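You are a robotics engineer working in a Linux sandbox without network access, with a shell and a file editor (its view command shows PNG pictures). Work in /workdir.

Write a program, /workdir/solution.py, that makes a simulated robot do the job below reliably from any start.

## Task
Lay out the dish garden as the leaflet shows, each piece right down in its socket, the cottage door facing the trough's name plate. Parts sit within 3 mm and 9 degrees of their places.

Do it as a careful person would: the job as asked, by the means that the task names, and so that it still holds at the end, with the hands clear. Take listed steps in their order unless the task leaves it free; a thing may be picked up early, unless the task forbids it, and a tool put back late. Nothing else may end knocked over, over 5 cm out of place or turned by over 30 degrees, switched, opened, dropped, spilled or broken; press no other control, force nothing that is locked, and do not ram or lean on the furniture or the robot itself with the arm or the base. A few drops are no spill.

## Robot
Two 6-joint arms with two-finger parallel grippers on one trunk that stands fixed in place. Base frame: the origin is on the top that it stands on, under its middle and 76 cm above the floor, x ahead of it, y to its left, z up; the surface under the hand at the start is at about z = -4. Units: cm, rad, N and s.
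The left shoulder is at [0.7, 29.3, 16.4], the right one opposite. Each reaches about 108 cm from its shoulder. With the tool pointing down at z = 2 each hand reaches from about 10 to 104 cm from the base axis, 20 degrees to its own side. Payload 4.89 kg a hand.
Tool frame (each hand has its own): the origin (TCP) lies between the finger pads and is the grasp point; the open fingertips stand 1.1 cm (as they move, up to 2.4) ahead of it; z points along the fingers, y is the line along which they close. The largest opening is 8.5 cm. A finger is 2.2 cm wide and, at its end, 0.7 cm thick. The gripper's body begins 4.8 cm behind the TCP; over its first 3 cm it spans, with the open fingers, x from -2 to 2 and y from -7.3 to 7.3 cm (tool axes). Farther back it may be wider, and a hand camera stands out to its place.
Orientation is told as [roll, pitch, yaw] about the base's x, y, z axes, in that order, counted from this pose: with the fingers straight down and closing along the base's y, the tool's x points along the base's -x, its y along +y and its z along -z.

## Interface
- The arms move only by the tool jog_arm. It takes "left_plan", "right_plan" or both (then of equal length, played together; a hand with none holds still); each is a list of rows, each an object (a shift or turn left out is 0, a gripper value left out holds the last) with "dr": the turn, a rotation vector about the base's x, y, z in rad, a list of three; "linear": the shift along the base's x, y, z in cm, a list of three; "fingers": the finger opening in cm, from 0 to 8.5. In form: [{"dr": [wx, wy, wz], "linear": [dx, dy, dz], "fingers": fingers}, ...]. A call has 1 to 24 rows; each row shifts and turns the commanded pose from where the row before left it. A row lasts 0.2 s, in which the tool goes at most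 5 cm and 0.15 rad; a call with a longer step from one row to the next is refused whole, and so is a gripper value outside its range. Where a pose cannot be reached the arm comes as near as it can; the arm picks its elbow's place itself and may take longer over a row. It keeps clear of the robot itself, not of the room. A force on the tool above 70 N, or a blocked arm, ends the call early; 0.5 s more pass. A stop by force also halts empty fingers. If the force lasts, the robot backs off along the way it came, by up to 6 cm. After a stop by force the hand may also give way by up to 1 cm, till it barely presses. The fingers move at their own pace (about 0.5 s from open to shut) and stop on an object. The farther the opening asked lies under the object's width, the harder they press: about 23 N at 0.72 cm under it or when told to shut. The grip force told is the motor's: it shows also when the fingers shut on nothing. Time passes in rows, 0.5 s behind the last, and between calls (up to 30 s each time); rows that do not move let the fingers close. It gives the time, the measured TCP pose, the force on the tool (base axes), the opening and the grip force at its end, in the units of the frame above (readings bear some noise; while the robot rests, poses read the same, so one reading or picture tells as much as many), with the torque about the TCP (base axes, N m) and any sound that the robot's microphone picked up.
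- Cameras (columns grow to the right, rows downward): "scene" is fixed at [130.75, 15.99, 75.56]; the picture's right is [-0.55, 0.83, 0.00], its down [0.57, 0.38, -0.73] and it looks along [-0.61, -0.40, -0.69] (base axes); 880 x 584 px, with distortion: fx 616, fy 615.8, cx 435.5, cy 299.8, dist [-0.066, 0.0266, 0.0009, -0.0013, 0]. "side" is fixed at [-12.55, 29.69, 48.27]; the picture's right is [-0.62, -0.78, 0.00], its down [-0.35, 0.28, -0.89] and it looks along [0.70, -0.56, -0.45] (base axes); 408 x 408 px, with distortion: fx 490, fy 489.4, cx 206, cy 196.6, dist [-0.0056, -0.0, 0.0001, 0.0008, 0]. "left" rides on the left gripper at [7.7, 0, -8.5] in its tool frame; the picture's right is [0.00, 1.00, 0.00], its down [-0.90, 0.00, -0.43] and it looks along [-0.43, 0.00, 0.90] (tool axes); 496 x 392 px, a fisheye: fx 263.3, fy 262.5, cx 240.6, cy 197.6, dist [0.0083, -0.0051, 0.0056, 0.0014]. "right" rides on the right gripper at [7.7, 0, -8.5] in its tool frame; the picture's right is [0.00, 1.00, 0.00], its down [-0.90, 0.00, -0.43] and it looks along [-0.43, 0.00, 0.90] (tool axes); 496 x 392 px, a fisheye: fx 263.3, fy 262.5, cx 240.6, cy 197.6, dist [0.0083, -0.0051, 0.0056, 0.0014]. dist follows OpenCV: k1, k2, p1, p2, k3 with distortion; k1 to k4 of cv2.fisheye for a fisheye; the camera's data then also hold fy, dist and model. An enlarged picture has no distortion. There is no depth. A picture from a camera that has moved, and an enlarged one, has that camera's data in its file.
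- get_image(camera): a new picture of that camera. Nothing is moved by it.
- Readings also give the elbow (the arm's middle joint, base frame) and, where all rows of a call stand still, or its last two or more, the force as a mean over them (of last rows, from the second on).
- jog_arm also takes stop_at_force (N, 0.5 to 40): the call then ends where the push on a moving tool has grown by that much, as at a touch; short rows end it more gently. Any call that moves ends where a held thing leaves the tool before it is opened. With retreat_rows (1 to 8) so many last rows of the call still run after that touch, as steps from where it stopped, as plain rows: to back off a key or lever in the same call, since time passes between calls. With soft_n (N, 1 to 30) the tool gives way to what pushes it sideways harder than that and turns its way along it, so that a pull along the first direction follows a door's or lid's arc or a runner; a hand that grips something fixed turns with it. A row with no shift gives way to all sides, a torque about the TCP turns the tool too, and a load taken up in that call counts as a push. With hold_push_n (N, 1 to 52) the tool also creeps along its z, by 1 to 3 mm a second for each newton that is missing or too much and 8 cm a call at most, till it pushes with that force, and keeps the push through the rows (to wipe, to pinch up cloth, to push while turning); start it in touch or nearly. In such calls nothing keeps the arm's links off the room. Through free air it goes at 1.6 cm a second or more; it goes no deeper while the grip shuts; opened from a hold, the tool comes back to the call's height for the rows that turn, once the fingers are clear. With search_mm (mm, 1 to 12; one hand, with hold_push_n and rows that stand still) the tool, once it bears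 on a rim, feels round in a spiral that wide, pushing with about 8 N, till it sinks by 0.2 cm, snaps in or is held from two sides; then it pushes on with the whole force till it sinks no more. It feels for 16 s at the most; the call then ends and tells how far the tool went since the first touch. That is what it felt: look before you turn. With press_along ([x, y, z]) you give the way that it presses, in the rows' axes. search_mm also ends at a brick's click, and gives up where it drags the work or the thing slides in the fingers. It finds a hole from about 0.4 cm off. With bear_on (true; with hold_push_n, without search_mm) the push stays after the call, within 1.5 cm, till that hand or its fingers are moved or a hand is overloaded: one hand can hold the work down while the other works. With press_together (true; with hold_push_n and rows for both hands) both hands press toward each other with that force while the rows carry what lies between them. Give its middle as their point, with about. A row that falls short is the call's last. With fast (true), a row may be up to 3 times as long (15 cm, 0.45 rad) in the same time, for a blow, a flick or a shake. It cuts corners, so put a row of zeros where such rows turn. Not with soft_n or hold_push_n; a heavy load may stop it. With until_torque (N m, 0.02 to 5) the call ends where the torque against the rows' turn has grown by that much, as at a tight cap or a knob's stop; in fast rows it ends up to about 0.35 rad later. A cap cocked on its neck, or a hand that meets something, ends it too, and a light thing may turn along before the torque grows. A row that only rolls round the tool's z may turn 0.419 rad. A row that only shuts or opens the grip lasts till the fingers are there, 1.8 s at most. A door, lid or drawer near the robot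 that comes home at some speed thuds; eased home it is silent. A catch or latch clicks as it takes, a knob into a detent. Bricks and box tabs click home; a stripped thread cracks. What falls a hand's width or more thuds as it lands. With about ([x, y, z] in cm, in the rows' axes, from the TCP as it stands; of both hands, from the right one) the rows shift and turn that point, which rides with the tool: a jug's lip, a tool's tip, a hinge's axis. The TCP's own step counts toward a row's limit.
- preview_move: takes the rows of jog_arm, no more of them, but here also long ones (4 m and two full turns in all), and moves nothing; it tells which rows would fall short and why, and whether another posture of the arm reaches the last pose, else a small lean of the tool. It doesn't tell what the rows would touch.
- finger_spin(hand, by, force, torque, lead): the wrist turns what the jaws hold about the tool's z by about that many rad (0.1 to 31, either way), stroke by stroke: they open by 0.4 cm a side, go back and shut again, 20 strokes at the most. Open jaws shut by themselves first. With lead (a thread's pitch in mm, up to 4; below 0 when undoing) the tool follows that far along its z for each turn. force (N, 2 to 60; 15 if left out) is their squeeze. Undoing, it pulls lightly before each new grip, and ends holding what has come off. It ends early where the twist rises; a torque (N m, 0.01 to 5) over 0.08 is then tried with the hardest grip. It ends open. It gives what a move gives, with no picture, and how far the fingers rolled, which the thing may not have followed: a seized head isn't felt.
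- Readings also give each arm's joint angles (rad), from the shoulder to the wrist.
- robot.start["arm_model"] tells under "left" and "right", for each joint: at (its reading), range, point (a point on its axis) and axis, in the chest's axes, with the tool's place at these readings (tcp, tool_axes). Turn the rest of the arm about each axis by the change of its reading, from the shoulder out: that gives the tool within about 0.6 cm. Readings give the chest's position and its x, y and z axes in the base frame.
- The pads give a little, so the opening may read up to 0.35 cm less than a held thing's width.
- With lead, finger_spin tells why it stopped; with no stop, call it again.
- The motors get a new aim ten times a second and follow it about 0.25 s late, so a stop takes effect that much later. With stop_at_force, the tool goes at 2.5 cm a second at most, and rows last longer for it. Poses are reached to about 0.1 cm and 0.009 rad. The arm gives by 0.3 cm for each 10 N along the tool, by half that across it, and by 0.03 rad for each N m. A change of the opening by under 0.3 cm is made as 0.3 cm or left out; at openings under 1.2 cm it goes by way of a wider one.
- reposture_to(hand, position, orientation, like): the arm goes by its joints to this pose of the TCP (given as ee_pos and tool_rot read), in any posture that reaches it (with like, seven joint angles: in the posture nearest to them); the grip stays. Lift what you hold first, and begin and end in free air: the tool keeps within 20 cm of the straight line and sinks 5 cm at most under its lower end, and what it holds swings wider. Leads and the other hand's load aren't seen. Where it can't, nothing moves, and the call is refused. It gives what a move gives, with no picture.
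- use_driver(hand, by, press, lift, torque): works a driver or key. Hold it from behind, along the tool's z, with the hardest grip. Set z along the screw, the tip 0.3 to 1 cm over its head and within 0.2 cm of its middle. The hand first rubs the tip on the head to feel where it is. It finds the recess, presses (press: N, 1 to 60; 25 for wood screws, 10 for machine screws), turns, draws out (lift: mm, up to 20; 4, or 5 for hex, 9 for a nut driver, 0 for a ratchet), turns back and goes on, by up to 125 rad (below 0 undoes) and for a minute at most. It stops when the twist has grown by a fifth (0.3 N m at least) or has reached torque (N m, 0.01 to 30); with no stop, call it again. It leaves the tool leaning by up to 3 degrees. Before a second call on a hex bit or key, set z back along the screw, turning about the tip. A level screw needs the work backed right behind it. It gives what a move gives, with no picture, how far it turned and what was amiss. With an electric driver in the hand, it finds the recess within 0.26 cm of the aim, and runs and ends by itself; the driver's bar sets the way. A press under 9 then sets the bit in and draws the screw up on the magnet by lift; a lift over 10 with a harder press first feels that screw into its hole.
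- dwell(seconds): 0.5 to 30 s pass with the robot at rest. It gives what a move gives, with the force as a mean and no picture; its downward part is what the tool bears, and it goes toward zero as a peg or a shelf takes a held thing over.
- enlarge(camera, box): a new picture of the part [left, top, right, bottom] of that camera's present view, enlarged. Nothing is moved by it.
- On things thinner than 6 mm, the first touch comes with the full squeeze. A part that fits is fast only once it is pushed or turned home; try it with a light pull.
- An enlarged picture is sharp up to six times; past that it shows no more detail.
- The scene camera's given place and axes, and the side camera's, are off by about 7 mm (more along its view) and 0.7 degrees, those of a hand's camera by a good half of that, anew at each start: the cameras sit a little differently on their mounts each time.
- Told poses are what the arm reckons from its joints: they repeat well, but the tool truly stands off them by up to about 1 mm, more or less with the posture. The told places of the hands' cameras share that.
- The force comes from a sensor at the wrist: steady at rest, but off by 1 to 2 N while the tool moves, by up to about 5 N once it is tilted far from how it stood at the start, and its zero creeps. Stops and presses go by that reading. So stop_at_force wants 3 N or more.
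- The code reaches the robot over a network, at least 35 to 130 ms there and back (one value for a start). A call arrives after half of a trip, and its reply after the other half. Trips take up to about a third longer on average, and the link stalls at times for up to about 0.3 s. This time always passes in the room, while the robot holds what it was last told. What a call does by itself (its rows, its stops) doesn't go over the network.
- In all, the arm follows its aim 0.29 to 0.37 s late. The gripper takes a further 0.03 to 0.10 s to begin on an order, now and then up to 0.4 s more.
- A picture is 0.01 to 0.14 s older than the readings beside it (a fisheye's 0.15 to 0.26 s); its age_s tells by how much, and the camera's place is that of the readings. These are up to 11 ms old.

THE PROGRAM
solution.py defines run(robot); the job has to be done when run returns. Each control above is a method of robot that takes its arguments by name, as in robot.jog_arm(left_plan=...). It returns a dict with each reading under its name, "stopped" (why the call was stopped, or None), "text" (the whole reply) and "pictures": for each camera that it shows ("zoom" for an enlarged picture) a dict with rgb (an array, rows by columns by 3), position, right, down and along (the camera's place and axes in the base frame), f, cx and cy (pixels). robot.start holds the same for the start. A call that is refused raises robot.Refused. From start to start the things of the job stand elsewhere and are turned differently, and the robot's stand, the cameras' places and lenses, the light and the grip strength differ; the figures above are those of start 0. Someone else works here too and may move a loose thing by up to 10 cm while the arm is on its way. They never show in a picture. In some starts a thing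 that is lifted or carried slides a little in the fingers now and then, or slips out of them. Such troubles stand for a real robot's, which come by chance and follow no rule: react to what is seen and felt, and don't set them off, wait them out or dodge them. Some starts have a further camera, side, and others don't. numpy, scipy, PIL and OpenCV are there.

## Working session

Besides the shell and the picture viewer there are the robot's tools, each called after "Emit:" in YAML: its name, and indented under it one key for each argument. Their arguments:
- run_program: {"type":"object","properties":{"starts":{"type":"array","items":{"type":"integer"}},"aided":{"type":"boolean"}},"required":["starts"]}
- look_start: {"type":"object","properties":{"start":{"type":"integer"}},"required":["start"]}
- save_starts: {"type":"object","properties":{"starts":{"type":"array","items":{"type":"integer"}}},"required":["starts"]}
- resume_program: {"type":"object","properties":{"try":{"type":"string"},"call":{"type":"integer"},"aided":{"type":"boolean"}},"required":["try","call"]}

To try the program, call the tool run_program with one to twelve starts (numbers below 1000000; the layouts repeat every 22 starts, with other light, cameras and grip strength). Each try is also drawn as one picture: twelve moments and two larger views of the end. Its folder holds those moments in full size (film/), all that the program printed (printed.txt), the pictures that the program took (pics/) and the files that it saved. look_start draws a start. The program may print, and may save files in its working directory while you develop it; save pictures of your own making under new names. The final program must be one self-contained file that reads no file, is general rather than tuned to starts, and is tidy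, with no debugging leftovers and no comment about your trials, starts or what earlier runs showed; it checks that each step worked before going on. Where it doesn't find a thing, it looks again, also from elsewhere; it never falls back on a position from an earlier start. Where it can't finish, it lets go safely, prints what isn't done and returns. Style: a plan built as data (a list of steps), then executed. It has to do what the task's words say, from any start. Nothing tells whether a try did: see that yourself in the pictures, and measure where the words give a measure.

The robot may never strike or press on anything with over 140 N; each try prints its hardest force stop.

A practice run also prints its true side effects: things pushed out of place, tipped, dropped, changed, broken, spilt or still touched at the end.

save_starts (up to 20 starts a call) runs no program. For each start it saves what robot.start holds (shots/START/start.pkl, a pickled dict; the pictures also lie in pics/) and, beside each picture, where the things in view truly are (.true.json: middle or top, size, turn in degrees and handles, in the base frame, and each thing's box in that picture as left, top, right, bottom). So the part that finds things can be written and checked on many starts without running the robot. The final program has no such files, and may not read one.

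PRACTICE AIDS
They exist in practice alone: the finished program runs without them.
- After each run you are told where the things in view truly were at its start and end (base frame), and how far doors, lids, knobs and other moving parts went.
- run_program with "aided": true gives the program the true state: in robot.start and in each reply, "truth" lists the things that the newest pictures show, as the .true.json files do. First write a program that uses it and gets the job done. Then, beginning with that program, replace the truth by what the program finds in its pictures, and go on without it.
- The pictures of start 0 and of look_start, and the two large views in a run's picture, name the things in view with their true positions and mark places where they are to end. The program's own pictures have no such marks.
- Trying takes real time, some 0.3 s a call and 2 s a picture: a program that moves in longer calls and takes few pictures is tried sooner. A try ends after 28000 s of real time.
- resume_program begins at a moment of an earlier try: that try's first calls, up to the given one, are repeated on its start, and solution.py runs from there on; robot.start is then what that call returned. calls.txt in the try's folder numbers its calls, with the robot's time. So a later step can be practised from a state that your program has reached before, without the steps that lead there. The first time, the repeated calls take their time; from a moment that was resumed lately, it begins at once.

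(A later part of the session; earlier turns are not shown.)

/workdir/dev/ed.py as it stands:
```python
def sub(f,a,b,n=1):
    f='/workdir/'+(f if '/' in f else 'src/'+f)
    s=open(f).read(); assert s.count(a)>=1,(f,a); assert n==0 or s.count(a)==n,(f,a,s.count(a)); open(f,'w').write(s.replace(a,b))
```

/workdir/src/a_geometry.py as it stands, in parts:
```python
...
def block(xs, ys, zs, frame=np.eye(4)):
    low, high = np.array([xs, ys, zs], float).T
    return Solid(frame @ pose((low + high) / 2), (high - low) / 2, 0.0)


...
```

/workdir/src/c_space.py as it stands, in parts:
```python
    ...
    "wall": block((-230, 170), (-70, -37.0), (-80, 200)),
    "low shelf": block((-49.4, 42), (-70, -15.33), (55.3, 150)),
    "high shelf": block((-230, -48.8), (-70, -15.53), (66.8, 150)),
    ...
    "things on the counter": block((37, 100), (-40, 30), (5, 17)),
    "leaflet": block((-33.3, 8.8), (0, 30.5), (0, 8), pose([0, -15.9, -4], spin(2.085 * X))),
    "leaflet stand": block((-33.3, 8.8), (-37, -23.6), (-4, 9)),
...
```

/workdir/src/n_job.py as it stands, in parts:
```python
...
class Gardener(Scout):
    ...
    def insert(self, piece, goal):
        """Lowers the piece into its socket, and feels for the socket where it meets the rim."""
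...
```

```bash
cd /workdir && cut -c1-230 runs/019_start5/out.txt | sed 's/the right forearm leant on something, up to/LEAN/'; cut -c1-230 runs/019_start0/out.txt | sed 's/the right forearm leant on something, up to/LEAN/'; ls runs/019_start5/pics/*zoom.png runs/019_start0/pics/*zoom.png
```

```text
[-5. -5.  0.]
view (np.float64(64.37971441459136), array([ 0.33,  0.24,  2.03,  3.78,  0.43, -0.48]))
view None
view (np.float64(24.822094772712326), array([0.5 , 0.43, 1.86, 3.35, 0.67, 0.71]))
low shelf {} None [0.002, 0.744, 1.204, 1.998, 1.574, 0.005] 2.15 16 [-39.18 -16.07  47.35] elbow [-40.02 -17.02  47.7 ]
low shelf {} None [-0.002, 0.735, 1.213, 1.993, 1.566, -0.005] 1.89 16 [-39.46 -16.18  47.61] elbow [-40.29 -17.04  47.91]
low shelf {} None [-0.002, 0.726, 1.223, 2.0, 1.567, -0.003] 1.64 16 [-39.75 -16.18  47.86] elbow [-40.6  -17.02  48.18]
low shelf {} None [0.0, 0.717, 1.232, 2.0, 1.567, -0.002] 1.39 16 [-40.04 -16.12  48.11] elbow [-40.9  -17.02  48.4 ]
low shelf {} None [0.0, 0.705, 1.244, 2.0, 1.567, 0.007] 1.05 16 [-40.42 -16.12  48.45] elbow [-41.29 -17.04  48.8 ]
low shelf {} None [0.003, 0.702, 1.248, 1.998, 1.58, 0.002] 0.97 16 [-40.52 -16.04  48.53] elbow [-41.38 -16.94  48.9 ]
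low shelf {} None [0.0, 0.688, 1.262, 2.0, 1.567, -0.002] 0.59 16 [-40.98 -16.12  48.91] elbow [-41.81 -17.02  49.31]
low shelf {'LEAN 74 N': ''} stopped in row 2 (right hand): the arm was blocked (forearm on something outside); the commanded pose is now the measured one [0.003, 0.698, 1.278, 2.023, 1.567, 0
low shelf {} None [-0.08, 0.749, 1.203, 2.002, 1.569, 0.003] 2.22 13 [-39.31 -12.06  47.54] elbow [-39.91 -19.34  47.6 ]
low shelf {} None [-0.08, 0.738, 1.213, 2.0, 1.567, -0.005] 1.94 13 [-39.66 -12.04  47.85] elbow [-40.19 -19.33  47.8 ]
low shelf {} None [-0.08, 0.726, 1.223, 2.0, 1.567, -0.005] 1.64 16 [-39.71 -18.45  47.86] elbow [-40.59 -19.32  48.2 ]
low shelf {} None [-0.08, 0.717, 1.232, 2.0, 1.569, 0.003] 1.39 16 [-40.   -18.43  48.11] elbow [-40.89 -19.23  48.4 ]
low shelf {} None [-0.079, 0.712, 1.234, 1.99, 1.574, 0.005] 1.24 16 [-40.16 -18.39  48.26] elbow [-41.09 -19.23  48.6 ]
low shelf {} None [-0.08, 0.698, 1.251, 2.0, 1.567, -0.005] 0.86 16 [-40.61 -18.38  48.64] elbow [-41.49 -19.23  49.  ]
low shelf {} None [-0.08, 0.688, 1.264, 2.002, 1.569, 0.003] 0.59 16 [-40.94 -18.35  48.91] elbow [-41.79 -19.23  49.18]
low shelf {'LEAN 81 N': ''} stopped in row 2 (right hand): the arm was blocked (forearm on something outside); the commanded pose is now the measured one [-0.079, 0.698, 1.283, 2.028, 1.571, 
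low shelf {} None [-0.161, 0.768, 1.182, 2.002, 1.567, 0.002] 2.16 13 [-38.37 -14.56  46.98] elbow [-39.5  -21.83  47.01]
low shelf {} None [-0.159, 0.756, 1.199, 2.011, 1.573, -0.005] 1.82 13 [-38.75 -14.44  47.33] elbow [-39.91 -21.62  47.3 ]
low shelf {} None [-0.161, 0.749, 1.199, 1.998, 1.567, 0.002] 1.61 13 [-38.95 -14.47  47.54] elbow [-40.09 -21.62  47.5 ]
low shelf {} None [-0.159, 0.744, 1.201, 1.99, 1.574, 0.003] 1.48 13 [-39.11 -14.38  47.68] elbow [-40.3  -21.52  47.71]
low shelf {} None [-0.162, 0.73, 1.22, 2.0, 1.567, 0.0] 1.08 13 [-39.54 -14.4   48.08] elbow [-40.69 -21.62  48.09]
low shelf {} None [-0.161, 0.719, 1.23, 2.0, 1.567, 0.002] 0.78 13 [-39.89 -14.32  48.39] elbow [-41.01 -21.52  48.41]
low shelf {} None [-0.162, 0.71, 1.241, 2.002, 1.567, -0.009] 0.54 13 [-40.17 -14.3   48.64] elbow [-41.31 -21.52  48.62]
low shelf {} None [-0.157, 0.703, 1.246, 1.998, 1.58, 0.005] 0.38 13 [-40.41 -14.12  48.83] elbow [-41.6  -21.34  48.81]
low shelf {} None [-0.161, 0.689, 1.26, 2.0, 1.567, 0.002] -0.0 13 [-40.85 -14.16  49.21] elbow [-42.   -21.34  49.2 ]
low shelf {'LEAN 106 N': ''} stopped in row 2 (right hand): the arm was blocked (forearm on something outside); the commanded pose is now the measured one [-0.159, 0.689, 1.264, 2.002, 1.567,
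low shelf {} None [0.082, 0.738, 1.213, 2.004, 1.574, 0.002] 2.15 16 [-39.6  -13.72  47.52] elbow [-40.29 -14.72  47.81]
low shelf {} None [0.079, 0.733, 1.215, 1.995, 1.567, -0.002] 1.98 16 [-39.74 -13.82  47.66] elbow [-40.5  -14.83  48.  ]
low shelf {} None [0.08, 0.723, 1.223, 1.993, 1.567, 0.0] 1.71 16 [-40.06 -13.82  47.95] elbow [-40.81 -14.83  48.3 ]
low shelf {} None [0.082, 0.712, 1.237, 2.002, 1.574, 0.002] 1.41 16 [-40.42 -13.79  48.25] elbow [-41.2  -14.73  48.61]
low shelf {} None [0.082, 0.703, 1.248, 2.004, 1.574, 0.002] 1.17 16 [-40.71 -13.81  48.5 ] elbow [-41.5  -14.73  48.81]
low shelf {} None [0.077, 0.689, 1.264, 2.007, 1.562, -0.002] 0.76 16 [-41.15 -13.99  48.88] elbow [-41.9  -14.93  49.18]
low shelf {} None [0.079, 0.684, 1.264, 1.995, 1.567, 0.0] 0.63 16 [-41.32 -13.94  49.02] elbow [-42.1  -14.94  49.3 ]
low shelf {} None [0.08, 0.672, 1.279, 2.004, 1.574, 0.0] 0.32 16 [-41.72 -13.95  49.34] elbow [-42.51 -14.93  49.7 ]
low shelf {'LEAN 41 N': ''} None [0.082, 0.665, 1.288, 2.004, 1.574, 0.002] 0.15 16 [-41.96 -13.91  49.52] elbow [-42.69 -14.83  49.81]
low shelf {} None [0.161, 0.709, 1.244, 2.007, 1.571, 0.0] 2.11 16 [-40.92 -11.58  48.33] elbow [-41.6  -12.61  48.7 ]
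low shelf {} None [0.157, 0.707, 1.237, 1.984, 1.566, -0.003] 2.0 16 [-40.96 -11.7   48.4 ] elbow [-41.69 -12.72  48.7 ]
low shelf {} None [0.161, 0.689, 1.262, 2.005, 1.571, 0.007] 1.58 16 [-41.56 -11.68  48.88] elbow [-42.21 -12.73  49.2 ]
low shelf {} None [0.161, 0.682, 1.271, 2.005, 1.571, 0.0] 1.4 16 [-41.79 -11.72  49.07] elbow [-42.5  -12.72  49.4 ]
low shelf {} None [0.159, 0.674, 1.274, 1.991, 1.567, -0.003] 1.17 16 [-42.04 -11.81  49.29] elbow [-42.71 -12.83  49.6 ]
low shelf {} None [0.161, 0.658, 1.295, 2.011, 1.571, -0.002] 0.79 16 [-42.58 -11.85  49.7 ] elbow [-43.2  -12.93  49.99]
low shelf {} None [0.159, 0.651, 1.295, 1.993, 1.567, -0.002] 0.59 16 [-42.8  -11.93  49.89] elbow [-43.49 -12.93  50.19]
low shelf {} None [0.161, 0.641, 1.309, 2.0, 1.576, 0.009] 0.37 16 [-43.15 -11.94  50.14] elbow [-43.81 -12.93  50.49]
low shelf {} None [0.159, 0.63, 1.316, 1.993, 1.567, -0.002] 0.08 16 [-43.5  -12.05  50.42] elbow [-44.19 -13.02  50.69]
low shelf {'LEAN 35 N': ''} None [0.162, 0.62, 1.333, 2.002, 1.574, 0.0] -0.11 16 [-43.86 -12.03  50.66] elbow [-44.61 -13.04  50.99]
[0. 0. 0.]
view (np.float64(75.553497802846), array([ 0.22,  0.29,  2.04,  4.  ,  0.42, -0.6 ]))
view None
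view (np.float64(27.436760668188253), array([0.37, 0.42, 1.86, 3.25, 0.56, 0.59]))
leaflet {} None [-0.091, 0.951, 0.939, 1.716, 1.038, -1.688] 2.21 27 [ -2.3  -29.45  28.8 ] elbow [-39.3  -25.13  41.11]
leaflet {} None [-0.089, 0.963, 0.92, 1.698, 1.044, -1.695] 2.08 27 [ -1.91 -29.34  28.64] elbow [-38.98 -25.12  40.7 ]
leaflet {} None [-0.091, 0.96, 0.937, 1.723, 1.038, -1.689] 1.65 27 [ -2.17 -29.46  28.22] elbow [-39.   -25.23  40.8 ]
leaflet {'LEAN 6 N': ''} None [-0.089, 0.97, 0.923, 1.716, 1.044, -1.686] 1.48 27 [ -1.86 -29.35  28.02] elbow [-38.8  -25.12  40.41]
leaflet {} None [-0.061, 0.969, 0.932, 1.719, 1.037, -1.686] 2.12 27 [ -1.83 -27.32  27.76] elbow [-38.8  -24.11  40.51]
leaflet {} None [-0.061, 0.976, 0.93, 1.726, 1.037, -1.686] 1.76 27 [ -1.73 -27.33  27.33] elbow [-38.59 -24.15  40.2 ]
leaflet {} None [-0.058, 0.977, 0.93, 1.73, 1.045, -1.691] 1.84 27 [ -1.7  -27.11  27.26] elbow [-38.59 -24.15  40.2 ]
leaflet {} None [-0.061, 0.988, 0.927, 1.728, 1.038, -1.696] 1.17 27 [ -1.56 -27.34  26.57] elbow [-38.41 -24.22  39.79]
leaflet {} None [-0.061, 0.99, 0.932, 1.742, 1.037, -1.686] 0.93 27 [ -1.61 -27.33  26.24] elbow [-38.3  -24.12  39.72]
leaflet {} None [-0.058, 0.995, 0.932, 1.749, 1.045, -1.691] 0.84 27 [ -1.55 -27.12  25.88] elbow [-38.19 -24.11  39.62]
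leaflet {} None [-0.061, 1.002, 0.929, 1.751, 1.037, -1.686] 0.41 27 [ -1.45 -27.34  25.48] elbow [-37.99 -24.23  39.29]
leaflet {} None [-0.059, 1.012, 0.915, 1.737, 1.044, -1.693] 0.38 27 [ -1.16 -27.22  25.27] elbow [-37.81 -24.12  38.9 ]
leaflet {} None [-0.059, 1.007, 0.941, 1.78, 1.042, -1.691] 0.08 27 [ -1.57 -27.19  24.68] elbow [-37.9  -24.12  39.1 ]
leaflet {} None [-0.059, 1.011, 0.941, 1.791, 1.035, -1.698] -0.07 27 [ -1.54 -27.19  24.39] elbow [-37.79 -24.22  39.  ]
leaflet {} None [-0.119, 0.956, 0.922, 1.691, 1.04, -1.695] 2.34 27 [ -2.25 -31.48  29.07] elbow [-39.19 -26.12  40.89]
leaflet {} None [-0.122, 0.955, 0.937, 1.716, 1.033, -1.689] 1.88 27 [ -2.47 -31.67  28.58] elbow [-39.31 -26.2   40.99]
leaflet {'LEAN 5 N': ''} None [-0.119, 0.962, 0.93, 1.717, 1.045, -1.682] 1.61 27 [ -2.27 -31.48  28.34] elbow [-39.1  -26.13  40.71]
leaflet {} None [0.04, 1.445, 0.281, 2.468, 2.171, 0.965] 2.18 27 [  7.04 -19.69  15.68] elbow [-31.7 -20.3  21.7]
leaflet {} None [0.04, 1.438, 0.307, 2.487, 2.171, 0.965] 1.96 27 [  6.88 -19.7   15.24] elbow [-31.7  -20.34  22.01]
leaflet {} None [0.038, 1.445, 0.305, 2.499, 2.164, 0.955] 1.58 27 [  6.89 -19.86  14.76] elbow [-31.72 -20.43  21.7 ]
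leaflet {} None [0.04, 1.456, 0.304, 2.52, 2.166, 0.955] 1.3 27 [  6.86 -19.7   13.91] elbow [-31.58 -20.33  21.28]
leaflet {} None [0.042, 1.468, 0.29, 2.513, 2.175, 0.963] 1.23 27 [  6.93 -19.53  13.48] elbow [-31.61 -20.23  20.71]
leaflet {} None [0.04, 1.471, 0.297, 2.524, 2.173, 0.962] 0.84 27 [  6.87 -19.7   12.96] elbow [-31.61 -20.3   20.6 ]
leaflet {} None [0.04, 1.482, 0.29, 2.532, 2.169, 0.965] 0.53 27 [  6.89 -19.7   12.34] elbow [-31.49 -20.33  20.19]
leaflet {} None [0.04, 1.482, 0.311, 2.564, 2.169, 0.953] 0.13 27 [  6.71 -19.7   11.54] elbow [-31.49 -20.33  20.19]
leaflet {'LEAN 7 N': ''} None [0.04, 1.491, 0.305, 2.571, 2.171, 0.963] -0.11 27 [  6.72 -19.7   11.04] elbow [-31.5  -20.32  19.8 ]
leaflet {} None [0.002, 1.368, 0.297, 2.37, 2.171, 0.96] 2.26 27 [  6.86 -22.76  21.28] elbow [-32.19 -22.02  25.01]
leaflet {} None [0.0, 1.368, 0.311, 2.391, 2.166, 0.962] 1.85 27 [  6.8  -22.93  20.74] elbow [-32.19 -22.02  24.9 ]
leaflet {} None [0.0, 1.381, 0.298, 2.391, 2.168, 0.962] 1.58 27 [  6.91 -22.93  20.19] elbow [-32.11 -22.02  24.51]
leaflet {} None [0.0, 1.388, 0.298, 2.407, 2.173, 0.956] 1.31 27 [  6.93 -22.93  19.63] elbow [-32.   -22.02  24.09]
leaflet {} None [0.0, 1.4, 0.286, 2.407, 2.173, 0.956] 1.06 27 [  7.02 -22.93  19.13] elbow [-31.89 -22.04  23.6 ]
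leaflet {} None [0.0, 1.4, 0.304, 2.429, 2.169, 0.96] 0.71 27 [  6.93 -22.93  18.43] elbow [-31.89 -22.04  23.6 ]
leaflet {} None [-0.002, 1.408, 0.295, 2.431, 2.169, 0.96] 0.43 27 [  7.   -23.09  18.13] elbow [-31.89 -22.04  23.2 ]
leaflet {} None [0.0, 1.41, 0.314, 2.466, 2.169, 0.96] 0.13 27 [  6.89 -22.93  17.23] elbow [-31.79 -22.02  23.2 ]
leaflet {} None [-0.002, 1.424, 0.288, 2.442, 2.168, 0.96] -0.07 27 [  7.05 -23.09  17.11] elbow [-31.8  -22.04  22.59]
leaflet {'LEAN 4 N': ''} None [0.0, 1.422, 0.311, 2.475, 2.169, 0.96] -0.29 27 [  6.92 -22.93  16.38] elbow [-31.8  -22.02  22.71]
runs/019_start0/pics/001_zoom.png
runs/019_start0/pics/004_zoom.png
runs/019_start0/pics/006_zoom.png
runs/019_start0/pics/020_zoom.png
runs/019_start0/pics/042_zoom.png
runs/019_start0/pics/058_zoom.png
runs/019_start0/pics/073_zoom.png
runs/019_start5/pics/001_zoom.png
runs/019_start5/pics/003_zoom.png
runs/019_start5/pics/006_zoom.png
runs/019_start5/pics/022_zoom.png
runs/019_start5/pics/036_zoom.png
runs/019_start5/pics/052_zoom.png
runs/019_start5/pics/066_zoom.png
runs/019_start5/pics/082_zoom.png
```

```bash
cd /workdir && python - <<'E'
import cv2,numpy as np
ims=[cv2.imread(f'runs/019_start5/pics/{n}_zoom.png') for n in ('003','006')]
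ims=[cv2.resize(i,(int(i.shape[1]*520/i.shape[0]),520)) for i in ims]
cv2.imwrite('v/a.jpg',np.hstack(ims))
E
cat dev/t36.py
```

```text
exec(open('/workdir/dev/lib.py').read())
def goals():
    G={}; out=[]
    for s in PLAN: g=np.array(s.foot)+G.get(s.on,0); G[s.piece]=g; out.append(g)
    return out
rng=np.random.default_rng(0)
def skin(k):
    E=k.body.corners[k.body.ends]; return (E[:,None,0]+np.linspace(0,1,9)[:,None]*(E[:,None,1]-E[:,None,0])).reshape(-1,3)
def true_pieces(i):
    T=truth(i); T=T if len([t for t in T if 'leaflet' not in t['name']])==16 else T+truth(i+22); T=[t for t in T if 'leaflet' not in t['name']]; out=[]; used=[]
    tr=pose(O+[*stand(i),0]); G=placed([TABLE]+TRAY,tr)
    for s in PLAN:
        name=s.piece
        t=next(t for t in T if (kname(t)==name or kname(t)=='toadstool' and 'toad' in name and 'toad' in t['name']) and not any(t is u for u in used)); used.append(t)
        k=KINDS[name]; R=spin((t['yaw']+180)*DEG*Z); f=pose(t['centre']-R@[0,0,t['size'][2]/2],R)
        if t['tilt']>3:
            c=[]
            for h in rng.permutation(np.arange(0,360,15))*DEG:
                for s_ in ([0] if not k.repeats else np.arange(0,360,15)*DEG):
                    R=spin(h*Z)@spin(t['tilt']*DEG*Y)@spin(s_*Z)
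                    if k.repeats and t['tilt']<60 and abs((yaw_of(pose(rotation=R))/DEG-t['yaw'])%180-90)<80: continue
                    f=pose(t['centre']-R@[0,0,t['size'][2]/2],R); d=distance_to(G,carry(f,skin(k))).min(); c.append((round(abs(d)/.15),len(c),f))
            f=min(c,key=lambda e:e[:2])[2]
        out.append(Piece(k,s,f,t['tilt']<=3))
    return out
def tall(sp,P,but=None): sp.tall=[s for o in P if o is not but for s in placed(o.kind.bulk,o.frame) if top_of(s)>CLUTTER_TOP]
def describe(sp,side,path):
    if not path: return 'NOROUTE'
    q=np.vstack([np.linspace(a,b,20) for a,b in zip(path,path[1:])]); p=tool_at(side,q)[:,:3,3]-sp.room[:3,3]
    return f"n{len(path)} len {np.linalg.norm(np.diff(p,axis=0),axis=1).sum():.0f}/{np.linalg.norm(p[0]-p[-1]):.0f} top {p[:,2].max():.0f}"
def run_layout(i,verbose=False):
    tr=pose(O+[*stand(i),0]); sp=space_at(tr); P=true_pieces(i); t00=time.time()
    sp.postures={k:v.copy() for k,v in RESTS.items()}; cur='right'; stats=[]
    for p,at in zip(P,goals()):
        for hop in range(4):
            tall(sp,P); t0=time.time(); pl=Planner(sp,p.kind,[o for o in P if o is not p],[]); m=pl.best(p.frame,tr@pose(at)); tp=time.time()-t0
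            if not m.side: print(i,'   NONE',p.kind.name,p.middle-tr[:3,3],round(tilt_of(p.frame)/DEG),f'{tp:.0f}s',flush=True); break
            goal=m.put@inv(m.take)@p.frame; staged=m.purpose!='seat'; side=m.side
            bad=''
            if side!=cur:
                if not sp.route(cur,RESTS[cur]): bad+=' NOREST'
                sp.postures[cur]=RESTS[cur].copy(); cur=side
            sp.riding[side]=coarse_hand_balls(m.pinch.span); a=describe(sp,side,sp.route(side,m.postures[0])); sp.postures[side]=m.postures[0]
            tall(sp,P,p); sp.loaded=side; sp.riding[side]=np.vstack([coarse_hand_balls(m.pinch.width),[*carry(inv(m.take),p.middle),p.kind.shape.radius-.6]])
            b=describe(sp,side,sp.route(side,m.postures[2])); sp.loaded=None; sp.riding[side]=coarse_hand_balls(m.pinch.span); sp.postures[side]=m.postures[2]
            room=sp.link_room(side,m.postures).min(); stats.append(b)
            if verbose or m.purpose=='fetch' or bad or 'NO' in a+b or room<0 or m.cost>5.5 or time.time()-t0>6 or int(b.split('len ')[1].split('/')[0])>75:
                print(f"{i} {p.kind.name:13.13s} {(p.middle-tr[:3,3])[:2].round(0)} t{tilt_of(p.frame)/DEG:.0f} {side[0]} w{m.pinch.width:.1f} c{m.cost:.1f} {angle_between(m.take[:3,2],-Z)/DEG:.0f}/{angle_between(m.put[:3,2],-Z)/DEG:.0f} {'%s %.0f'%(m.purpose,tilt_of(goal)/DEG) if staged else ''} room {room:.1f} {'NOAPPROACH' if 'NO' in a else ''} carry {b}{bad} {tp:.0f}+{time.time()-t0-tp:.0f}s",flush=True)
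            p.frame=goal
            if not staged: break
        p.frame=tr@pose(at)
    print(i,f'cpu {time.time()-t00:.0f} detours',sum(not s.startswith('n2') for s in stats),flush=True)
if __name__=='__main__':
    for i in map(int,sys.argv[1:]): run_layout(i)
```

View /workdir/v/a.jpg

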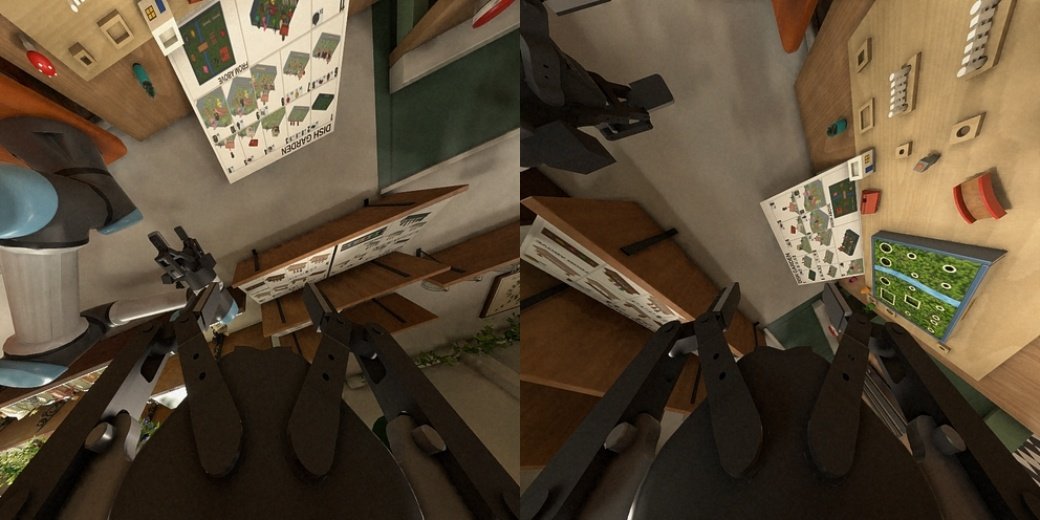

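```bash
cd /workdir && cat dev/ed.py && python - <<'E'
import sys; sys.path.insert(0,'dev')
from ed import sub
sub('src/c_space.py','(55.3, 150)','(54.2, 150)')
sub('src/c_space.py','block((-33.3, 8.8), (0, 30.5), (0, 8),','block((-33.3, 8.8), (0, 33.2), (-0.3, 8),')
E
(python dev/t36.py 0 1 2 3 4 5 6 7 8 9 10 > dev/o1.txt 2>&1 &) ; python dev/t36.py 11 12 13 14 15 16 17 18 19 20 21 > dev/o2.txt 2>&1; sleep 20; cat dev/o1.txt dev/o2.txt | cut -c1-150
```

```text
def sub(f,a,b,n=1):
    f='/workdir/'+(f if '/' in f else 'src/'+f)
    s=open(f).read(); assert s.count(a)>=1,(f,a); assert n==0 or s.count(a)==n,(f,a,s.count(a)); open(f,'w').write(s.replace(a,b))
0 fern          [ 23. -21.] t85 r w2.4 c6.9 29/20 stage 90 room 0.1  carry n3 len 59/56 top 11 6+0s
0 cottage roof  [-19.   5.] t0 r w5.4 c3.8 30/30  room -0.7  carry n4 len 29/29 top 11 1+0s
0 chimney       [-44.  -4.] t0 r w1.4 c2.9 20/20  room 1.1  carry n4 len 95/52 top 14 2+1s
0 red toadstool [-57.  -5.] t163 r w2.5 c6.5 53/20 stage 90 room 1.3  carry n3 len 52/52 top 10 6+0s
0 fence         [-39.   2.] t0 r w0.4 c2.1 0/0  room 1.0  carry n3 len 77/50 top 14 1+1s
0 firebox       [ 14. -19.] t90 r w2.3 c7.0 18/10 stage 90 room 0.1  carry n3 len 55/52 top 14 5+0s
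0 cpu 48 detours 17
1 beehive       [30.  7.] t0 r w2.6 c3.3 40/40  room -0.2  carry n4 len 40/40 top 9 0+0s
1 cpu 31 detours 10
2 cottage       [-31. -13.] t0 r w3.6 c1.9 0/0  room 1.1  carry n4 len 94/41 top 12 1+1s
2 cottage roof  [-39. -13.] t0 r w5.4 c2.2 20/20  room 1.0  carry n3 len 81/49 top 12 1+1s
2 chimney       [-41. -18.] t0 r w1.4 c2.8 20/20  room 1.1  carry n4 len 102/50 top 14 1+1s
2 beehive       [ 26. -17.] t0 r w2.6 c3.3 40/40  room -0.0  carry n4 len 42/39 top 14 0+0s
2 fence         [-39.   2.] t0 r w0.4 c2.1 0/0  room 1.0  carry n3 len 77/50 top 14 1+0s
2 cpu 27 detours 11
3 chimney       [-51. -20.] t0 r w1.4 c3.2 40/40  room 2.3  carry n4 len 76/60 top 16 1+1s
3 cpu 22 detours 9
4 cottage       [-38. -21.] t0 r w4.6 c3.3 0/0  room 1.5  carry n4 len 108/49 top 16 2+1s
4 cpu 35 detours 7
5 chimney       [-29.  -1.] t0 r w1.4 c2.9 10/10  room 2.0  carry n4 len 76/37 top 14 1+1s
5 cpu 37 detours 13
6 nerve plant   [ 12. -20.] t0 r w2.4 c7.5 20/20 stage 0 room 1.0  carry n3 len 51/50 top 10 2+1s
6 cottage roof  [-41. -18.] t0 r w5.4 c2.7 20/20  room 0.1  carry n4 len 102/51 top 10 1+1s
6 yellow toadst [-22.   6.] t0 r w2.5 c0.7 40/40  room 2.7  carry n3 len 16/15 top 10 6+0s
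6 fence         [-39.   2.] t0 r w0.4 c2.1 0/0  room 1.0  carry n3 len 77/50 top 14 1+1s
6    NONE firebox [ 29.5  -14.83  -2.8 ] 0 22s
6 cpu 56 detours 9
7 cottage roof  [-38. -18.] t9 r w5.4 c3.5 12/10  room 2.2  carry n4 len 96/50 top 15 1+1s
7 chimney       [-46. -22.] t0 r w1.4 c3.3 20/20  room 2.2  carry n4 len 89/56 top 17 1+1s
7 cpu 35 detours 7
8 beehive       [ 13. -21.] t106 r w2.6 c7.3 20/30 stage 90 room 0.0  carry n3 len 57/52 top 14 7+2s
8 yellow toadst [-19.  10.] t0 l w2.5 c0.5 30/30  room 5.1  carry n2 len 14/13 top 9 6+0s
8 firebox       [17. 18.] t90 r w2.3 c5.2 20/20 stage 90 room 5.1  carry n3 len 32/31 top 9 12+2s
8 cpu 64 detours 11
9 fence         [-39.   2.] t0 r w0.4 c2.1 0/0  room 1.0  carry n3 len 77/50 top 14 1+1s
9 lantern roof  [-26.  17.] t31 r w3.4 c1.3 1/30  room 0.6  carry n3 len 22/20 top 10 6+0s
9 cpu 35 detours 12
10 echeveria     [-15.  14.] t0 l w2.4 c1.4 20/20  room 4.2  carry n2 len 20/20 top 9 7+1s
10 nerve plant   [31. -3.] t87 r w2.4 c5.3 23/20 stage 90 room 3.3  carry n3 len 54/51 top 11 7+3s
10 cottage       [-39. -21.] t0 r w3.6 c2.5 0/0  room 1.8  carry n4 len 108/51 top 15 2+1s
10 cottage roof  [-32. -11.] t0 r w5.4 c2.4 10/10  room 1.7  carry n4 len 77/41 top 11 1+1s
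10 lantern roof  [-53.  -5.] t0 l w3.4 c3.3 30/30  room 1.3  carry n2 len 45/44 top 10 5+1s
10 cpu 55 detours 10
11 nerve plant   [ 23. -20.] t87 r w2.4 c1.5 40/40 fetch 87 room 1.3  carry n4 len 58/56 top 11 9+0s
11    NONE fern [29.39  6.73 -2.81] 86 11s
11 fence         [-39.   2.] t0 r w0.4 c2.1 0/0  room 1.0  carry n3 len 77/50 top 14 1+0s
11 cpu 53 detours 12
12 cottage       [-41. -21.] t0 r w3.6 c2.6 0/0  room 1.8  carry n4 len 109/52 top 16 1+1s
12 cpu 31 detours 10
13 beehive       [31.  2.] t0 r w2.6 c4.1 40/40  room -0.7  carry n4 len 41/41 top 9 5+0s
13 bridge        [-55. -18.] t0 l w2.4 c2.4 40/40  room -0.1  carry n4 len 57/54 top 14 1+1s
13 cpu 31 detours 10
14 cottage       [-40. -20.] t90 r w3.6 c1.8 30/30 fetch 90 room 1.1  carry n3 len 68/51 top 12 11+1s
14 beehive       [ 7. 23.] t106 r w2.6 c7.8 46/60 stage 0 room -0.7  carry n4 len 31/19 top 15 1+0s
14 fence         [-39.   2.] t0 r w0.4 c2.1 0/0  room 1.0  carry n3 len 77/50 top 14 1+1s
14 cpu 42 detours 15
15 nerve plant   [ 22. -20.] t87 r w2.4 c6.2 22/70 stage 0 room 0.7  carry n4 len 56/55 top 11 2+1s
15 cottage roof  [-39. -21.] t0 r w5.4 c3.4 0/0  room 1.8  carry n4 len 98/51 top 15 4+1s
15 chimney       [-49. -19.] t0 r w1.4 c3.1 30/30  room 2.2  carry n4 len 82/58 top 16 1+1s
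15 cpu 37 detours 11
16 cottage       [-39. -21.] t0 r w3.6 c3.0 0/0  room 1.8  carry n4 len 108/51 top 15 1+1s
16 chimney       [-27.  -5.] t0 r w1.4 c2.9 10/10  room 2.0  carry n4 len 78/36 top 14 1+1s
16 bridge        [-51.  -9.] t51 l w6.2 c7.2 23/20 stage 90 room -0.6  carry n3 len 53/51 top 13 4+0s
16 cpu 38 detours 13
17 cottage roof  [-42. -18.] t9 l w4.4 c4.0 41/50  room 3.0  carry n4 len 53/50 top 13 7+0s
17 cpu 42 detours 9
18 cottage       [-40. -21.] t0 r w4.6 c2.3 10/10  room 2.2  carry n4 len 91/51 top 14 1+1s
18 beehive       [ 28. -20.] t0 r w2.6 c5.0 30/30 stage 0 room -0.2  carry n3 len 63/61 top 9 2+0s
18 lantern post  [-57.  14.] t107 l w2.4 c5.8 57/50 stage 0 room 1.8  carry n3 len 47/45 top 10 4+0s
18 lantern roof  [-48. -21.] t0 l w3.4 c2.7 20/20  room 1.0  carry n2 len 47/47 top 10 6+0s
18 cpu 37 detours 10
19 fern          [ 26. -20.] t0 r w2.4 c2.8 40/40  room -0.6  carry n3 len 28/27 top 10 0+0s
19 cottage       [-40. -21.] t0 r w3.6 c2.4 30/30  room 0.2  carry n4 len 104/51 top 13 1+1s
19 chimney       [-27. -11.] t0 r w1.4 c2.5 0/0  room 1.5  carry n4 len 102/35 top 13 3+2s
19 fence         [-39.   2.] t0 r w0.4 c2.1 0/0  room 1.0  carry n3 len 77/50 top 14 2+1s
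19 lantern post  [-43.  20.] t107 l w2.4 c4.6 3/20 stage 90 room 0.8  carry n3 len 30/29 top 9 13+0s
19 firebox       [29. -9.] t0 r w2.3 c2.3 30/30  room -0.2  carry n3 len 41/39 top 12 8+0s
19 cpu 62 detours 14
20 cottage       [-39. -18.] t0 r w3.6 c2.5 0/0  room 1.7  carry n4 len 106/50 top 15 1+1s
20 beehive       [-4. 23.] t106 r w2.6 c5.5 6/10 stage 90 room 4.3  carry n3 len 10/9 top 10 6+0s
20 red toadstool [-25.  -9.] t0 r w2.5 c2.0 10/10  room 1.4  carry n3 len 92/38 top 15 5+1s
20 cpu 43 detours 11
21 cottage       [-40. -21.] t0 r w4.6 c3.1 0/0  room 1.7  carry n4 len 109/52 top 16 1+1s
21 cottage roof  [-31. -12.] t0 r w5.4 c2.4 10/10  room 1.6  carry n4 len 76/40 top 11 1+1s
21 chimney       [-35.   3.] t0 r w1.4 c3.0 0/0  room 0.2  carry n4 len 83/43 top 16 1+1s
21 lantern post  [-57.  -5.] t107 l w2.4 c5.0 3/20 stage 90 room 0.4  carry n3 len 54/52 top 9 11+0s
21 cpu 44 detours 13
```

```bash
cd /workdir && cat src/g_kit.py; cat src/e_shapes.py | head -90
```

```text
# ---------------------------------------------------------------- the kit

def peg(paint, radius, length, chamfer, at=(0, 0)):
    return lathe(paint, [(radius - chamfer, 0), (radius, 1.6 * chamfer), (radius, length)], at, 16)


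def plug_parts(paint, crown):
    return [lathe("soil", [(0.96, 0), (1.2, 0.5)]), lathe(paint, [(1.2, 0.5), (1.2, 2.86)]),
            lathe("leaves", [(0.95, 2.86), *crown], sides=10)]


def toadstool_parts(paint):
    return [peg("stem", 0.35, 1.15, 0.1), lathe("stem", [(0.55, 1.15), (0.45, 2.6)], sides=16),
            lathe(paint, [(1.15, 2.6), (1.25, 3.1), (1.15, 3.5), (0.88, 3.87), (0.45, 4.12), (0.1, 4.19)])]


PARTS = {
    "echeveria": plug_parts("teal", [(1.3, 3.4), (1.2, 4.2), (0.4, 5.0)]),
    "nerve plant": plug_parts("pink", [(1.5, 3.3), (1.4, 4.3), (0.6, 4.8)]),
    "fern": plug_parts("lime", [(1.3, 3.8), (1.2, 5.0), (0.6, 5.5)]),
    "cottage": [
        stack("stone", [(2.05, 1.55, 0), (2.3, 1.8, 0.3), (2.3, 1.8, 1.05)]),
        stack("plaster", [(2.3, 1.8, 1.05), (2.3, 1.8, 4.2)]), stack("recess", [(1.46, 0.96, 4.1), (1.46, 0.96, 4.205)]),
        cuboid("blue", (0.5, 1.6), (1.7, 1.82), (1.07, 3.23)), cuboid("amber", (-1.72, -0.31), (1.7, 1.82), (2.0, 3.23))],
    "cottage roof": [
        stack("brick", [(1.25, 0.75, 0), (1.4, 0.9, 0.2), (1.4, 0.9, 0.7)]),
        stack("brick", [(2.7, 2.2, 0.7), (2.7, 2.2, 1.5), (2.7, 0, 3.3)]),
        stack("flue", [(0.55, 0.55, 2.75), (0.55, 0.55, 2.856), (0.55, 0, 3.306)], (-1.2, 0))],
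    "chimney": [
        stack("stone", [(0.38, 0.38, 0), (0.5, 0.5, 0.2), (0.5, 0.5, 2.0)]), stack("stone", [(0.7, 0.7, 2.0), (0.7, 0.7, 3.4)]),
        lathe("clay", [(0.4, 3.4), (0.4, 3.5)], sides=12)],
    "beehive": [
        peg("soil", 0.5, 1.17, 0.15), lathe("straw", [(1.3, 1.17), (1.25, 1.96), (1.09, 2.76), (0.81, 3.46), (0.37, 4.1)])],
    "bridge": [
        peg("soil", 0.3, 1.7, 0.09, (-2.4, 0)), peg("soil", 0.3, 1.7, 0.09, (2.4, 0)),
        *arch("deck", 3.1, (-0.97, 0.97), (1.4, 1.9), 0.8),
        *arch("rail", 3.1, (0.97, 1.21), (1.4, 3.0), 0.8), *arch("rail", 3.1, (-1.21, -0.97), (1.4, 3.0), 0.8)],
    "well": [
        stack("stone", [(1.1, 1.1, 0), (1.3, 1.3, 0.25), (1.3, 1.3, 0.9)]), lathe("stone", [(1.29, 0.9), (1.29, 2.4)]),
        lathe("water", [(0.9, 2.3), (0.9, 2.405)], sides=16),
        *[stack("timber", [(0.19, 0.19, 2.4), (0.19, 0.19, 4.0)], (x, 0)) for x in (-1.03, 1.03)],
        stack("timber", [(1.5, 1.3, 4.0), (1.5, 1.3, 4.1), (1.5, 0, 5.3)])],
    "yellow toadstool": toadstool_parts("yellow"),
    "red toadstool": toadstool_parts("red"),
    "fence": [
        *[lathe("white", [(0.3, 0), (0.3, 4.0)], (x, 0), 16) for x in (-2, 2)],
        *[stack("white", [(0.25, 0.22, 1.52), (0.25, 0.22, 3.74)], (x, 0)) for x in (-1.2, -0.4, 0.4, 1.2)],
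        *[stack("white", [(2, 0.12, z - 0.17), (2, 0.12, z + 0.17)]) for z in (2.0, 3.1)]],
    "lantern post": [
        peg("stone", 0.5, 1.2, 0.16), lathe("stone", [(1.2, 1.2), (1.2, 1.73), (0.6, 2.12)]),
        lathe("stone", [(0.6, 2.12), (0.6, 3.6)], sides=16), lathe("stone", [(0.35, 3.6), (0.35, 4.1), (0.24, 4.3)], sides=16)],
    "firebox": [
        lathe("stone", [(1.15, 0), (1.15, 1.8)]), lathe("panes", [(1.16, 0.46), (1.16, 1.4)]),
        lathe("stone", [(0.35, 1.8), (0.35, 2.2), (0.24, 2.4)], sides=16), lathe("bore", [(0.43, -0.005), (0.43, 0.1)], sides=16)],
    "lantern roof": [
        lathe("slate", [(1.7, 0), (1.7, 0.8), (0.48, 1.62)]), lathe("slate", [(0.48, 1.62), (0.3, 2.2)], sides=16),
        lathe("bore", [(0.43, -0.005), (0.43, 0.1)], sides=16)],
}


# Two faces by which a piece can be pinched: the yaw of the closing line from the piece's y, the width
# between them, their half length and heights, and the opening that passes all that is above them.
Pinch = namedtuple("Pinch", "yaw width half zs span")
PLUG_PINCHES = [Pinch(0, 2.4, 0, (0.5, 2.86), 4.5)]
CAP_PINCHES = [Pinch(0, 2.5, 0, (2.8, 3.3), 3.5)]
PINCHES = {
    "echeveria": PLUG_PINCHES, "nerve plant": PLUG_PINCHES, "fern": PLUG_PINCHES,
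    "cottage": [Pinch(yaw, 3.6, 2.3, (0.3, 4.2), 4.7) for yaw in (0, 180)]
    + [Pinch(yaw, 4.6, 1.8, (0.3, 4.2), 5.7) for yaw in (90, 270)],
    "cottage roof": [Pinch(yaw, 4.4, 2.7, (0.7, 1.5), 5.5) for yaw in (0, 180)]
    + [Pinch(yaw, 5.4, 1.3, (0.7, 2.3), 6.5) for yaw in (90, 270)],
    "chimney": [Pinch(0, 1.4, 0.7, (2.0, 3.4), 2.5)],
    "beehive": [Pinch(0, 2.6, 0, (1.17, 1.96), 3.6)],
    "bridge": [Pinch(0, 2.42, 1.5, (2.2, 3.6), 3.5), Pinch(90, 6.2, 1.1, (1.4, 3.0), 7.3)],
    "well": [Pinch(0, 2.6, 0, (0.9, 4.1), 3.7), Pinch(90, 3.0, 0.6, (4.0, 4.7), 4.1)],
    "yellow toadstool": CAP_PINCHES, "red toadstool": CAP_PINCHES,
    "fence": [Pinch(0, 0.44, 1.4, (1.5, 3.7), 2.0), Pinch(90, 4.6, 0, (0, 4.0), 5.6), Pinch(90, 4.6, 0, (3.2, 3.6), 5.6)],
    "lantern post": [Pinch(0, 1.2, 0, (2.12, 3.6), 2.3), Pinch(0, 2.4, 0, (1.2, 1.73), 3.4)],
    "firebox": [Pinch(0, 2.3, 0, (0, 1.8), 3.3)],
    "lantern roof": [Pinch(0, 3.4, 0, (0, 0.8), 4.4)],
}
PAD_HALF, PAD_LENGTH = 1.1, 3.75
Holds = namedtuple("Holds", "pinch tools costs")


def holds_of(body, pinch, step=10):
    """Tool poses, in the piece's frame, in which the pads take that pinch, each with a cost for being infirm."""
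    tip, middle = fingertip(pinch.width), np.array([0, 0, np.mean(pinch.zs)])
    axes = spin(np.outer(np.arange(180, -180, -step) * DEG, Y)) @ TOOL_DOWN
    on_pad = np.array([[x, 0, tip - bite] for x in (-0.6, 0, 0.6) for bite in (-0.4, 0, 0.25, 0.55, 0.9, 1.4)]
                      + [[x, 0, tip - 0.2] for x in (-0.9, 0.9)])
    tools = (pose(middle, axes)[:, None] @ pose(-on_pad)).reshape(-1, 4, 4)
    face = np.array([[x, 0, z] for x in np.linspace(-pinch.half, pinch.half, 15) for z in np.linspace(*pinch.zs, 15)])
    x, _, z = np.moveaxis(carry(inv(tools), face), -1, 0)
    inside = np.clip(np.minimum(PAD_HALF - np.abs(x), PAD_LENGTH / 2 - np.abs(z - tip + PAD_LENGTH / 2)), 0, 0.6)
    cover, deepest = inside.sum(1) + 1e-9, inside.max(1)
    costs = (1 - cover / cover.max() + 0.4 * np.abs(inside @ face[:, 0]) / cover
             + np.interp(deepest, (0.2, 0.3, 0.6), (2.2, 0.6, 0)))
    tools = pose(rotation=spin(pinch.yaw * DEG * Z)) @ tools
    balls = np.vstack([hand_balls(pinch.width + 0.15)] + [
        chain([x, y, tip + 0.2, 0], [x, y, tip - PAD_LENGTH, 0], 9)
        for x in np.linspace(-1.3, 1.3, 7) for y in np.array([-1, 1]) * (pinch.width / 2 + 0.09)])
    tools, costs = tools[deepest > 0.19], costs[deepest > 0.19]
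    free = np.array([np.all(body.distance(carry(tool, balls[:, :3])) > balls[:, 3]) for tool in tools])
    return Holds(pinch, tools[free], costs[free])


def bulk_of(corners):
    """An upright drum or block round these corners, whichever is smaller."""
    low, high = corners.min(0), corners.max(0)
    middle = (low + high)[:2] / 2
    radius = np.linalg.norm(corners[:, :2] - middle, axis=1).max()
    if np.pi * radius ** 2 < np.prod((high - low)[:2]):
        return drum(radius, (low[2], high[2]), middle)
    return block(*zip(low, high))


class Kind:
    """A sort of piece: its shape, how often it repeats round its upright axis (0: round), and its telltale paint."""

    def __init__(self, name, repeats, mark):
        self.name, self.repeats, self.mark = name, repeats, PAINT_NAMES.index(mark)
        parts = PARTS[name]
        self.shape = Shape(parts)
        self.body = Shape([part for part in parts if part.paint != "leaves"])
        self.leafy = len(self.body.parts) < len(parts)
        self.bulk = [bulk_of(part.corners) for part in parts] if len(parts) < 7 else [bulk_of(self.shape.corners)]
        self.same = pose(rotation=spin(np.outer(np.linspace(0, 2 * np.pi, repeats or 24, endpoint=False), Z)))

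    @cached_property
    def holds(self):
        return [holds_of(self.body, pinch) for pinch in PINCHES[self.name]]

    @cached_property
    def rests(self):
        """The directions, in its own frame, that can point up while the piece rests on level ground."""
        ups = []
        for shape in (self.body, self.shape):
            planes = ConvexHull(shape.corners).equations
            feet = self.body.middle - (planes[:, :3] @ self.body.middle + planes[:, 3])[:, None] * planes[:, :3]
            ups.append(-planes[(feet @ planes[:, :3].T + planes[:, 3]).max(1) < 0.05, :3])
        return np.vstack(ups)

    def yaws(self, step):
        return np.arange(0, 360 / self.repeats, step) * DEG if self.repeats else np.zeros(1)

    def upright(self):
        return spin(np.outer(self.yaws(15), Z))

    def look_alikes(self):
        """Turns about its middle after which the piece may look much the same."""
        turns = [np.pi * X] + [np.pi / 2 * Z, np.pi * Y] * (self.repeats in (1, 2))
        return [pose(self.shape.middle, spin(turn)) @ pose(-self.shape.middle) for turn in turns]

    def tumbled(self):
        """Rotations that cover all the ways in which the piece can lie."""
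        leans = [spin(heading * Z) @ spin(tilt * DEG * Y) for tilt in (25, 50, 70, 90, 110, 135, 160, 180)
                 for heading in np.linspace(0, 2 * np.pi, int(1.5 + 15 * np.sin(tilt * DEG)), endpoint=False)]
        return (np.array(leans)[:, None] @ spin(np.outer(self.yaws(30), Z))).reshape(-1, 3, 3)


class Lump:
    """Stands in for a piece that is to be pinched just anyhow, between level jaws."""

    def __init__(self, width, height, span, step):
        self.shape = self.body = Shape([lathe("wood", [(width / 2, 0), (width / 2, height)])])
        self.same = pose(rotation=spin(np.outer(np.arange(0, 360, 15) * DEG, Z)))
        self.holds = [holds_of(self.body, Pinch(0, width, 0, (0.35 * height, 0.55 * height), span), step)]


KINDS = {kind.name: kind for kind in (
    Kind("echeveria", 0, "teal"), Kind("nerve plant", 0, "pink"), Kind("fern", 0, "lime"),
    Kind("cottage", 1, "plaster"), Kind("cottage roof", 1, "brick"), Kind("chimney", 4, "stone"),
    Kind("beehive", 0, "straw"), Kind("bridge", 2, "rail"), Kind("well", 2, "stone"),
    Kind("yellow toadstool", 0, "yellow"), Kind("red toadstool", 0, "red"), Kind("fence", 2, "white"),
    Kind("lantern post", 0, "stone"), Kind("firebox", 0, "stone"), Kind("lantern roof", 0, "slate"),
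)}
# ---------------------------------------------------------------- shapes

Part = namedtuple("Part", "paint corners")


def lathe(paint, profile, at=(0, 0), sides=24):
    """A convex part turned about an upright axis; the profile lists (radius, z)."""
    angles = np.arange(sides) * 2 * np.pi / sides
    return Part(paint, np.array([[at[0] + r * np.cos(a), at[1] + r * np.sin(a), z] for r, z in profile for a in angles]))


def stack(paint, profile, at=(0, 0)):
    """A convex part through level rectangles; the profile lists (half length, half width, z)."""
    return Part(paint, np.array([[at[0] + i * x, at[1] + j * y, z] for x, y, z in profile for i in (-1, 1) for j in (-1, 1)]))


def cuboid(paint, xs, ys, zs):
    return Part(paint, np.array([[x, y, z] for x in xs for y in ys for z in zs], float))


def arch(paint, half_span, ys, zs, rise, segments=6):
    """A bowed beam along x, as a row of convex parts; zs are its bottom and top at the ends."""
    xs = np.linspace(-half_span, half_span, segments + 1)
    return [Part(paint, np.array([[x, y, z + rise * (1 - (x / half_span) ** 2)] for x in ends for y in ys for z in zs]))
            for ends in zip(xs, xs[1:])]


class Shape:
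    """A rigid thing made of painted convex parts. Nothing on a plain one can be mistaken for a piece."""

    def __init__(self, parts, plain=False):
        self.parts, self.plain = parts, plain
        self.corners = np.vstack([part.corners for part in parts])
        planes, ends, faces, first = [], [], [], 0
        for part in parts:
            hull = ConvexHull(part.corners)
            planes.append(hull.equations[np.unique(hull.equations.round(4) + 0.0, axis=0, return_index=True)[1]])
            face, corner = np.nonzero(hull.neighbors > np.arange(len(hull.neighbors))[:, None])
            pair = np.stack([hull.equations[face], hull.equations[hull.neighbors[face, corner]]], axis=1)
            bent = np.sum(pair[:, 0, :3] * pair[:, 1, :3], axis=1) < 0.9999
            ends.append(first + hull.simplices[face[:, None], (corner[:, None] + [1, 2]) % 3][bent])
            faces.append(pair[bent])
            first += len(part.corners)
        self.planes = np.vstack(planes).astype(np.float32)
        self.bounds = np.cumsum([0] + [len(group) for group in planes])
        self.ends, self.faces = np.vstack(ends), np.vstack(faces)
        self.sharp = np.sum(self.faces[:, 0, :3] * self.faces[:, 1, :3], axis=1) < np.cos(0.45)
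        self.paints = np.array([PAINT_NAMES.index(part.paint) for part in parts] + [NOTHING])
        self.middle = (self.corners.min(0) + self.corners.max(0)) / 2
        self.radius = np.linalg.norm(self.corners - self.middle, axis=1).max()

    def cast(self, origin, rays, swell=0.0):
        """How far each ray goes till it meets the shape, and the part that it meets (-1 for none)."""
        slope = self.planes[:, :3] @ rays.T.astype(np.float32)
        slope[slope == 0] = 1e-9
        reach = (swell - self.planes[:, 3] - self.planes[:, :3] @ origin).astype(np.float32)[:, None] / slope
        enters, leaves = np.where(slope < 0, reach, 0), np.where(slope > 0, reach, np.inf)
        spans = list(zip(self.bounds, self.bounds[1:]))
        enter = np.array([enters[a:b].max(0) for a, b in spans])
        enter[enter >= np.array([leaves[a:b].min(0) for a, b in spans])] = np.inf
        depth = enter.min(0)
        return depth, np.where(np.isfinite(depth), enter.argmin(0), -1)

    def normals(self, points, parts):
        """Outward normals at points on the surface of these parts."""
        heights = points @ self.planes[:, :3].T + self.planes[:, 3]
        index = np.arange(len(self.planes))
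        own = (index >= self.bounds[parts, None]) & (index < self.bounds[parts + 1, None])
        return self.planes[np.where(own, heights, -np.inf).argmax(1), :3]

    def distance(self, points):
        """About the signed distance of points from the shape; never more than the true one."""
        heights = self.planes[:, :3] @ points.reshape(-1, 3).T.astype(np.float32) + self.planes[:, 3:]
        nearest = np.min([heights[a:b].max(0) for a, b in zip(self.bounds, self.bounds[1:])], axis=0)
        return nearest.reshape(points.shape[:-1])

    def outline(self, eye, spacing):
        """Points on the creases and contours that face the eye, and the directions of their edges."""
        facing = self.faces[..., :3] @ eye + self.faces[..., 3] > 0
        ends = self.corners[self.ends[np.where(self.sharp, facing.any(1), facing[:, 0] != facing[:, 1])]]
        spans = ends[:, 1] - ends[:, 0]
        total = np.cumsum(np.linalg.norm(spans, axis=1))
        along = np.arange(spacing / 2, total[-1], spacing)
        which = np.searchsorted(total, along)
        return ends[which, 1] - (total[which] - along)[:, None] * unit(spans[which]), unit(spans[which])
```

View /workdir/runs/018_start8/n163_sight.jpg

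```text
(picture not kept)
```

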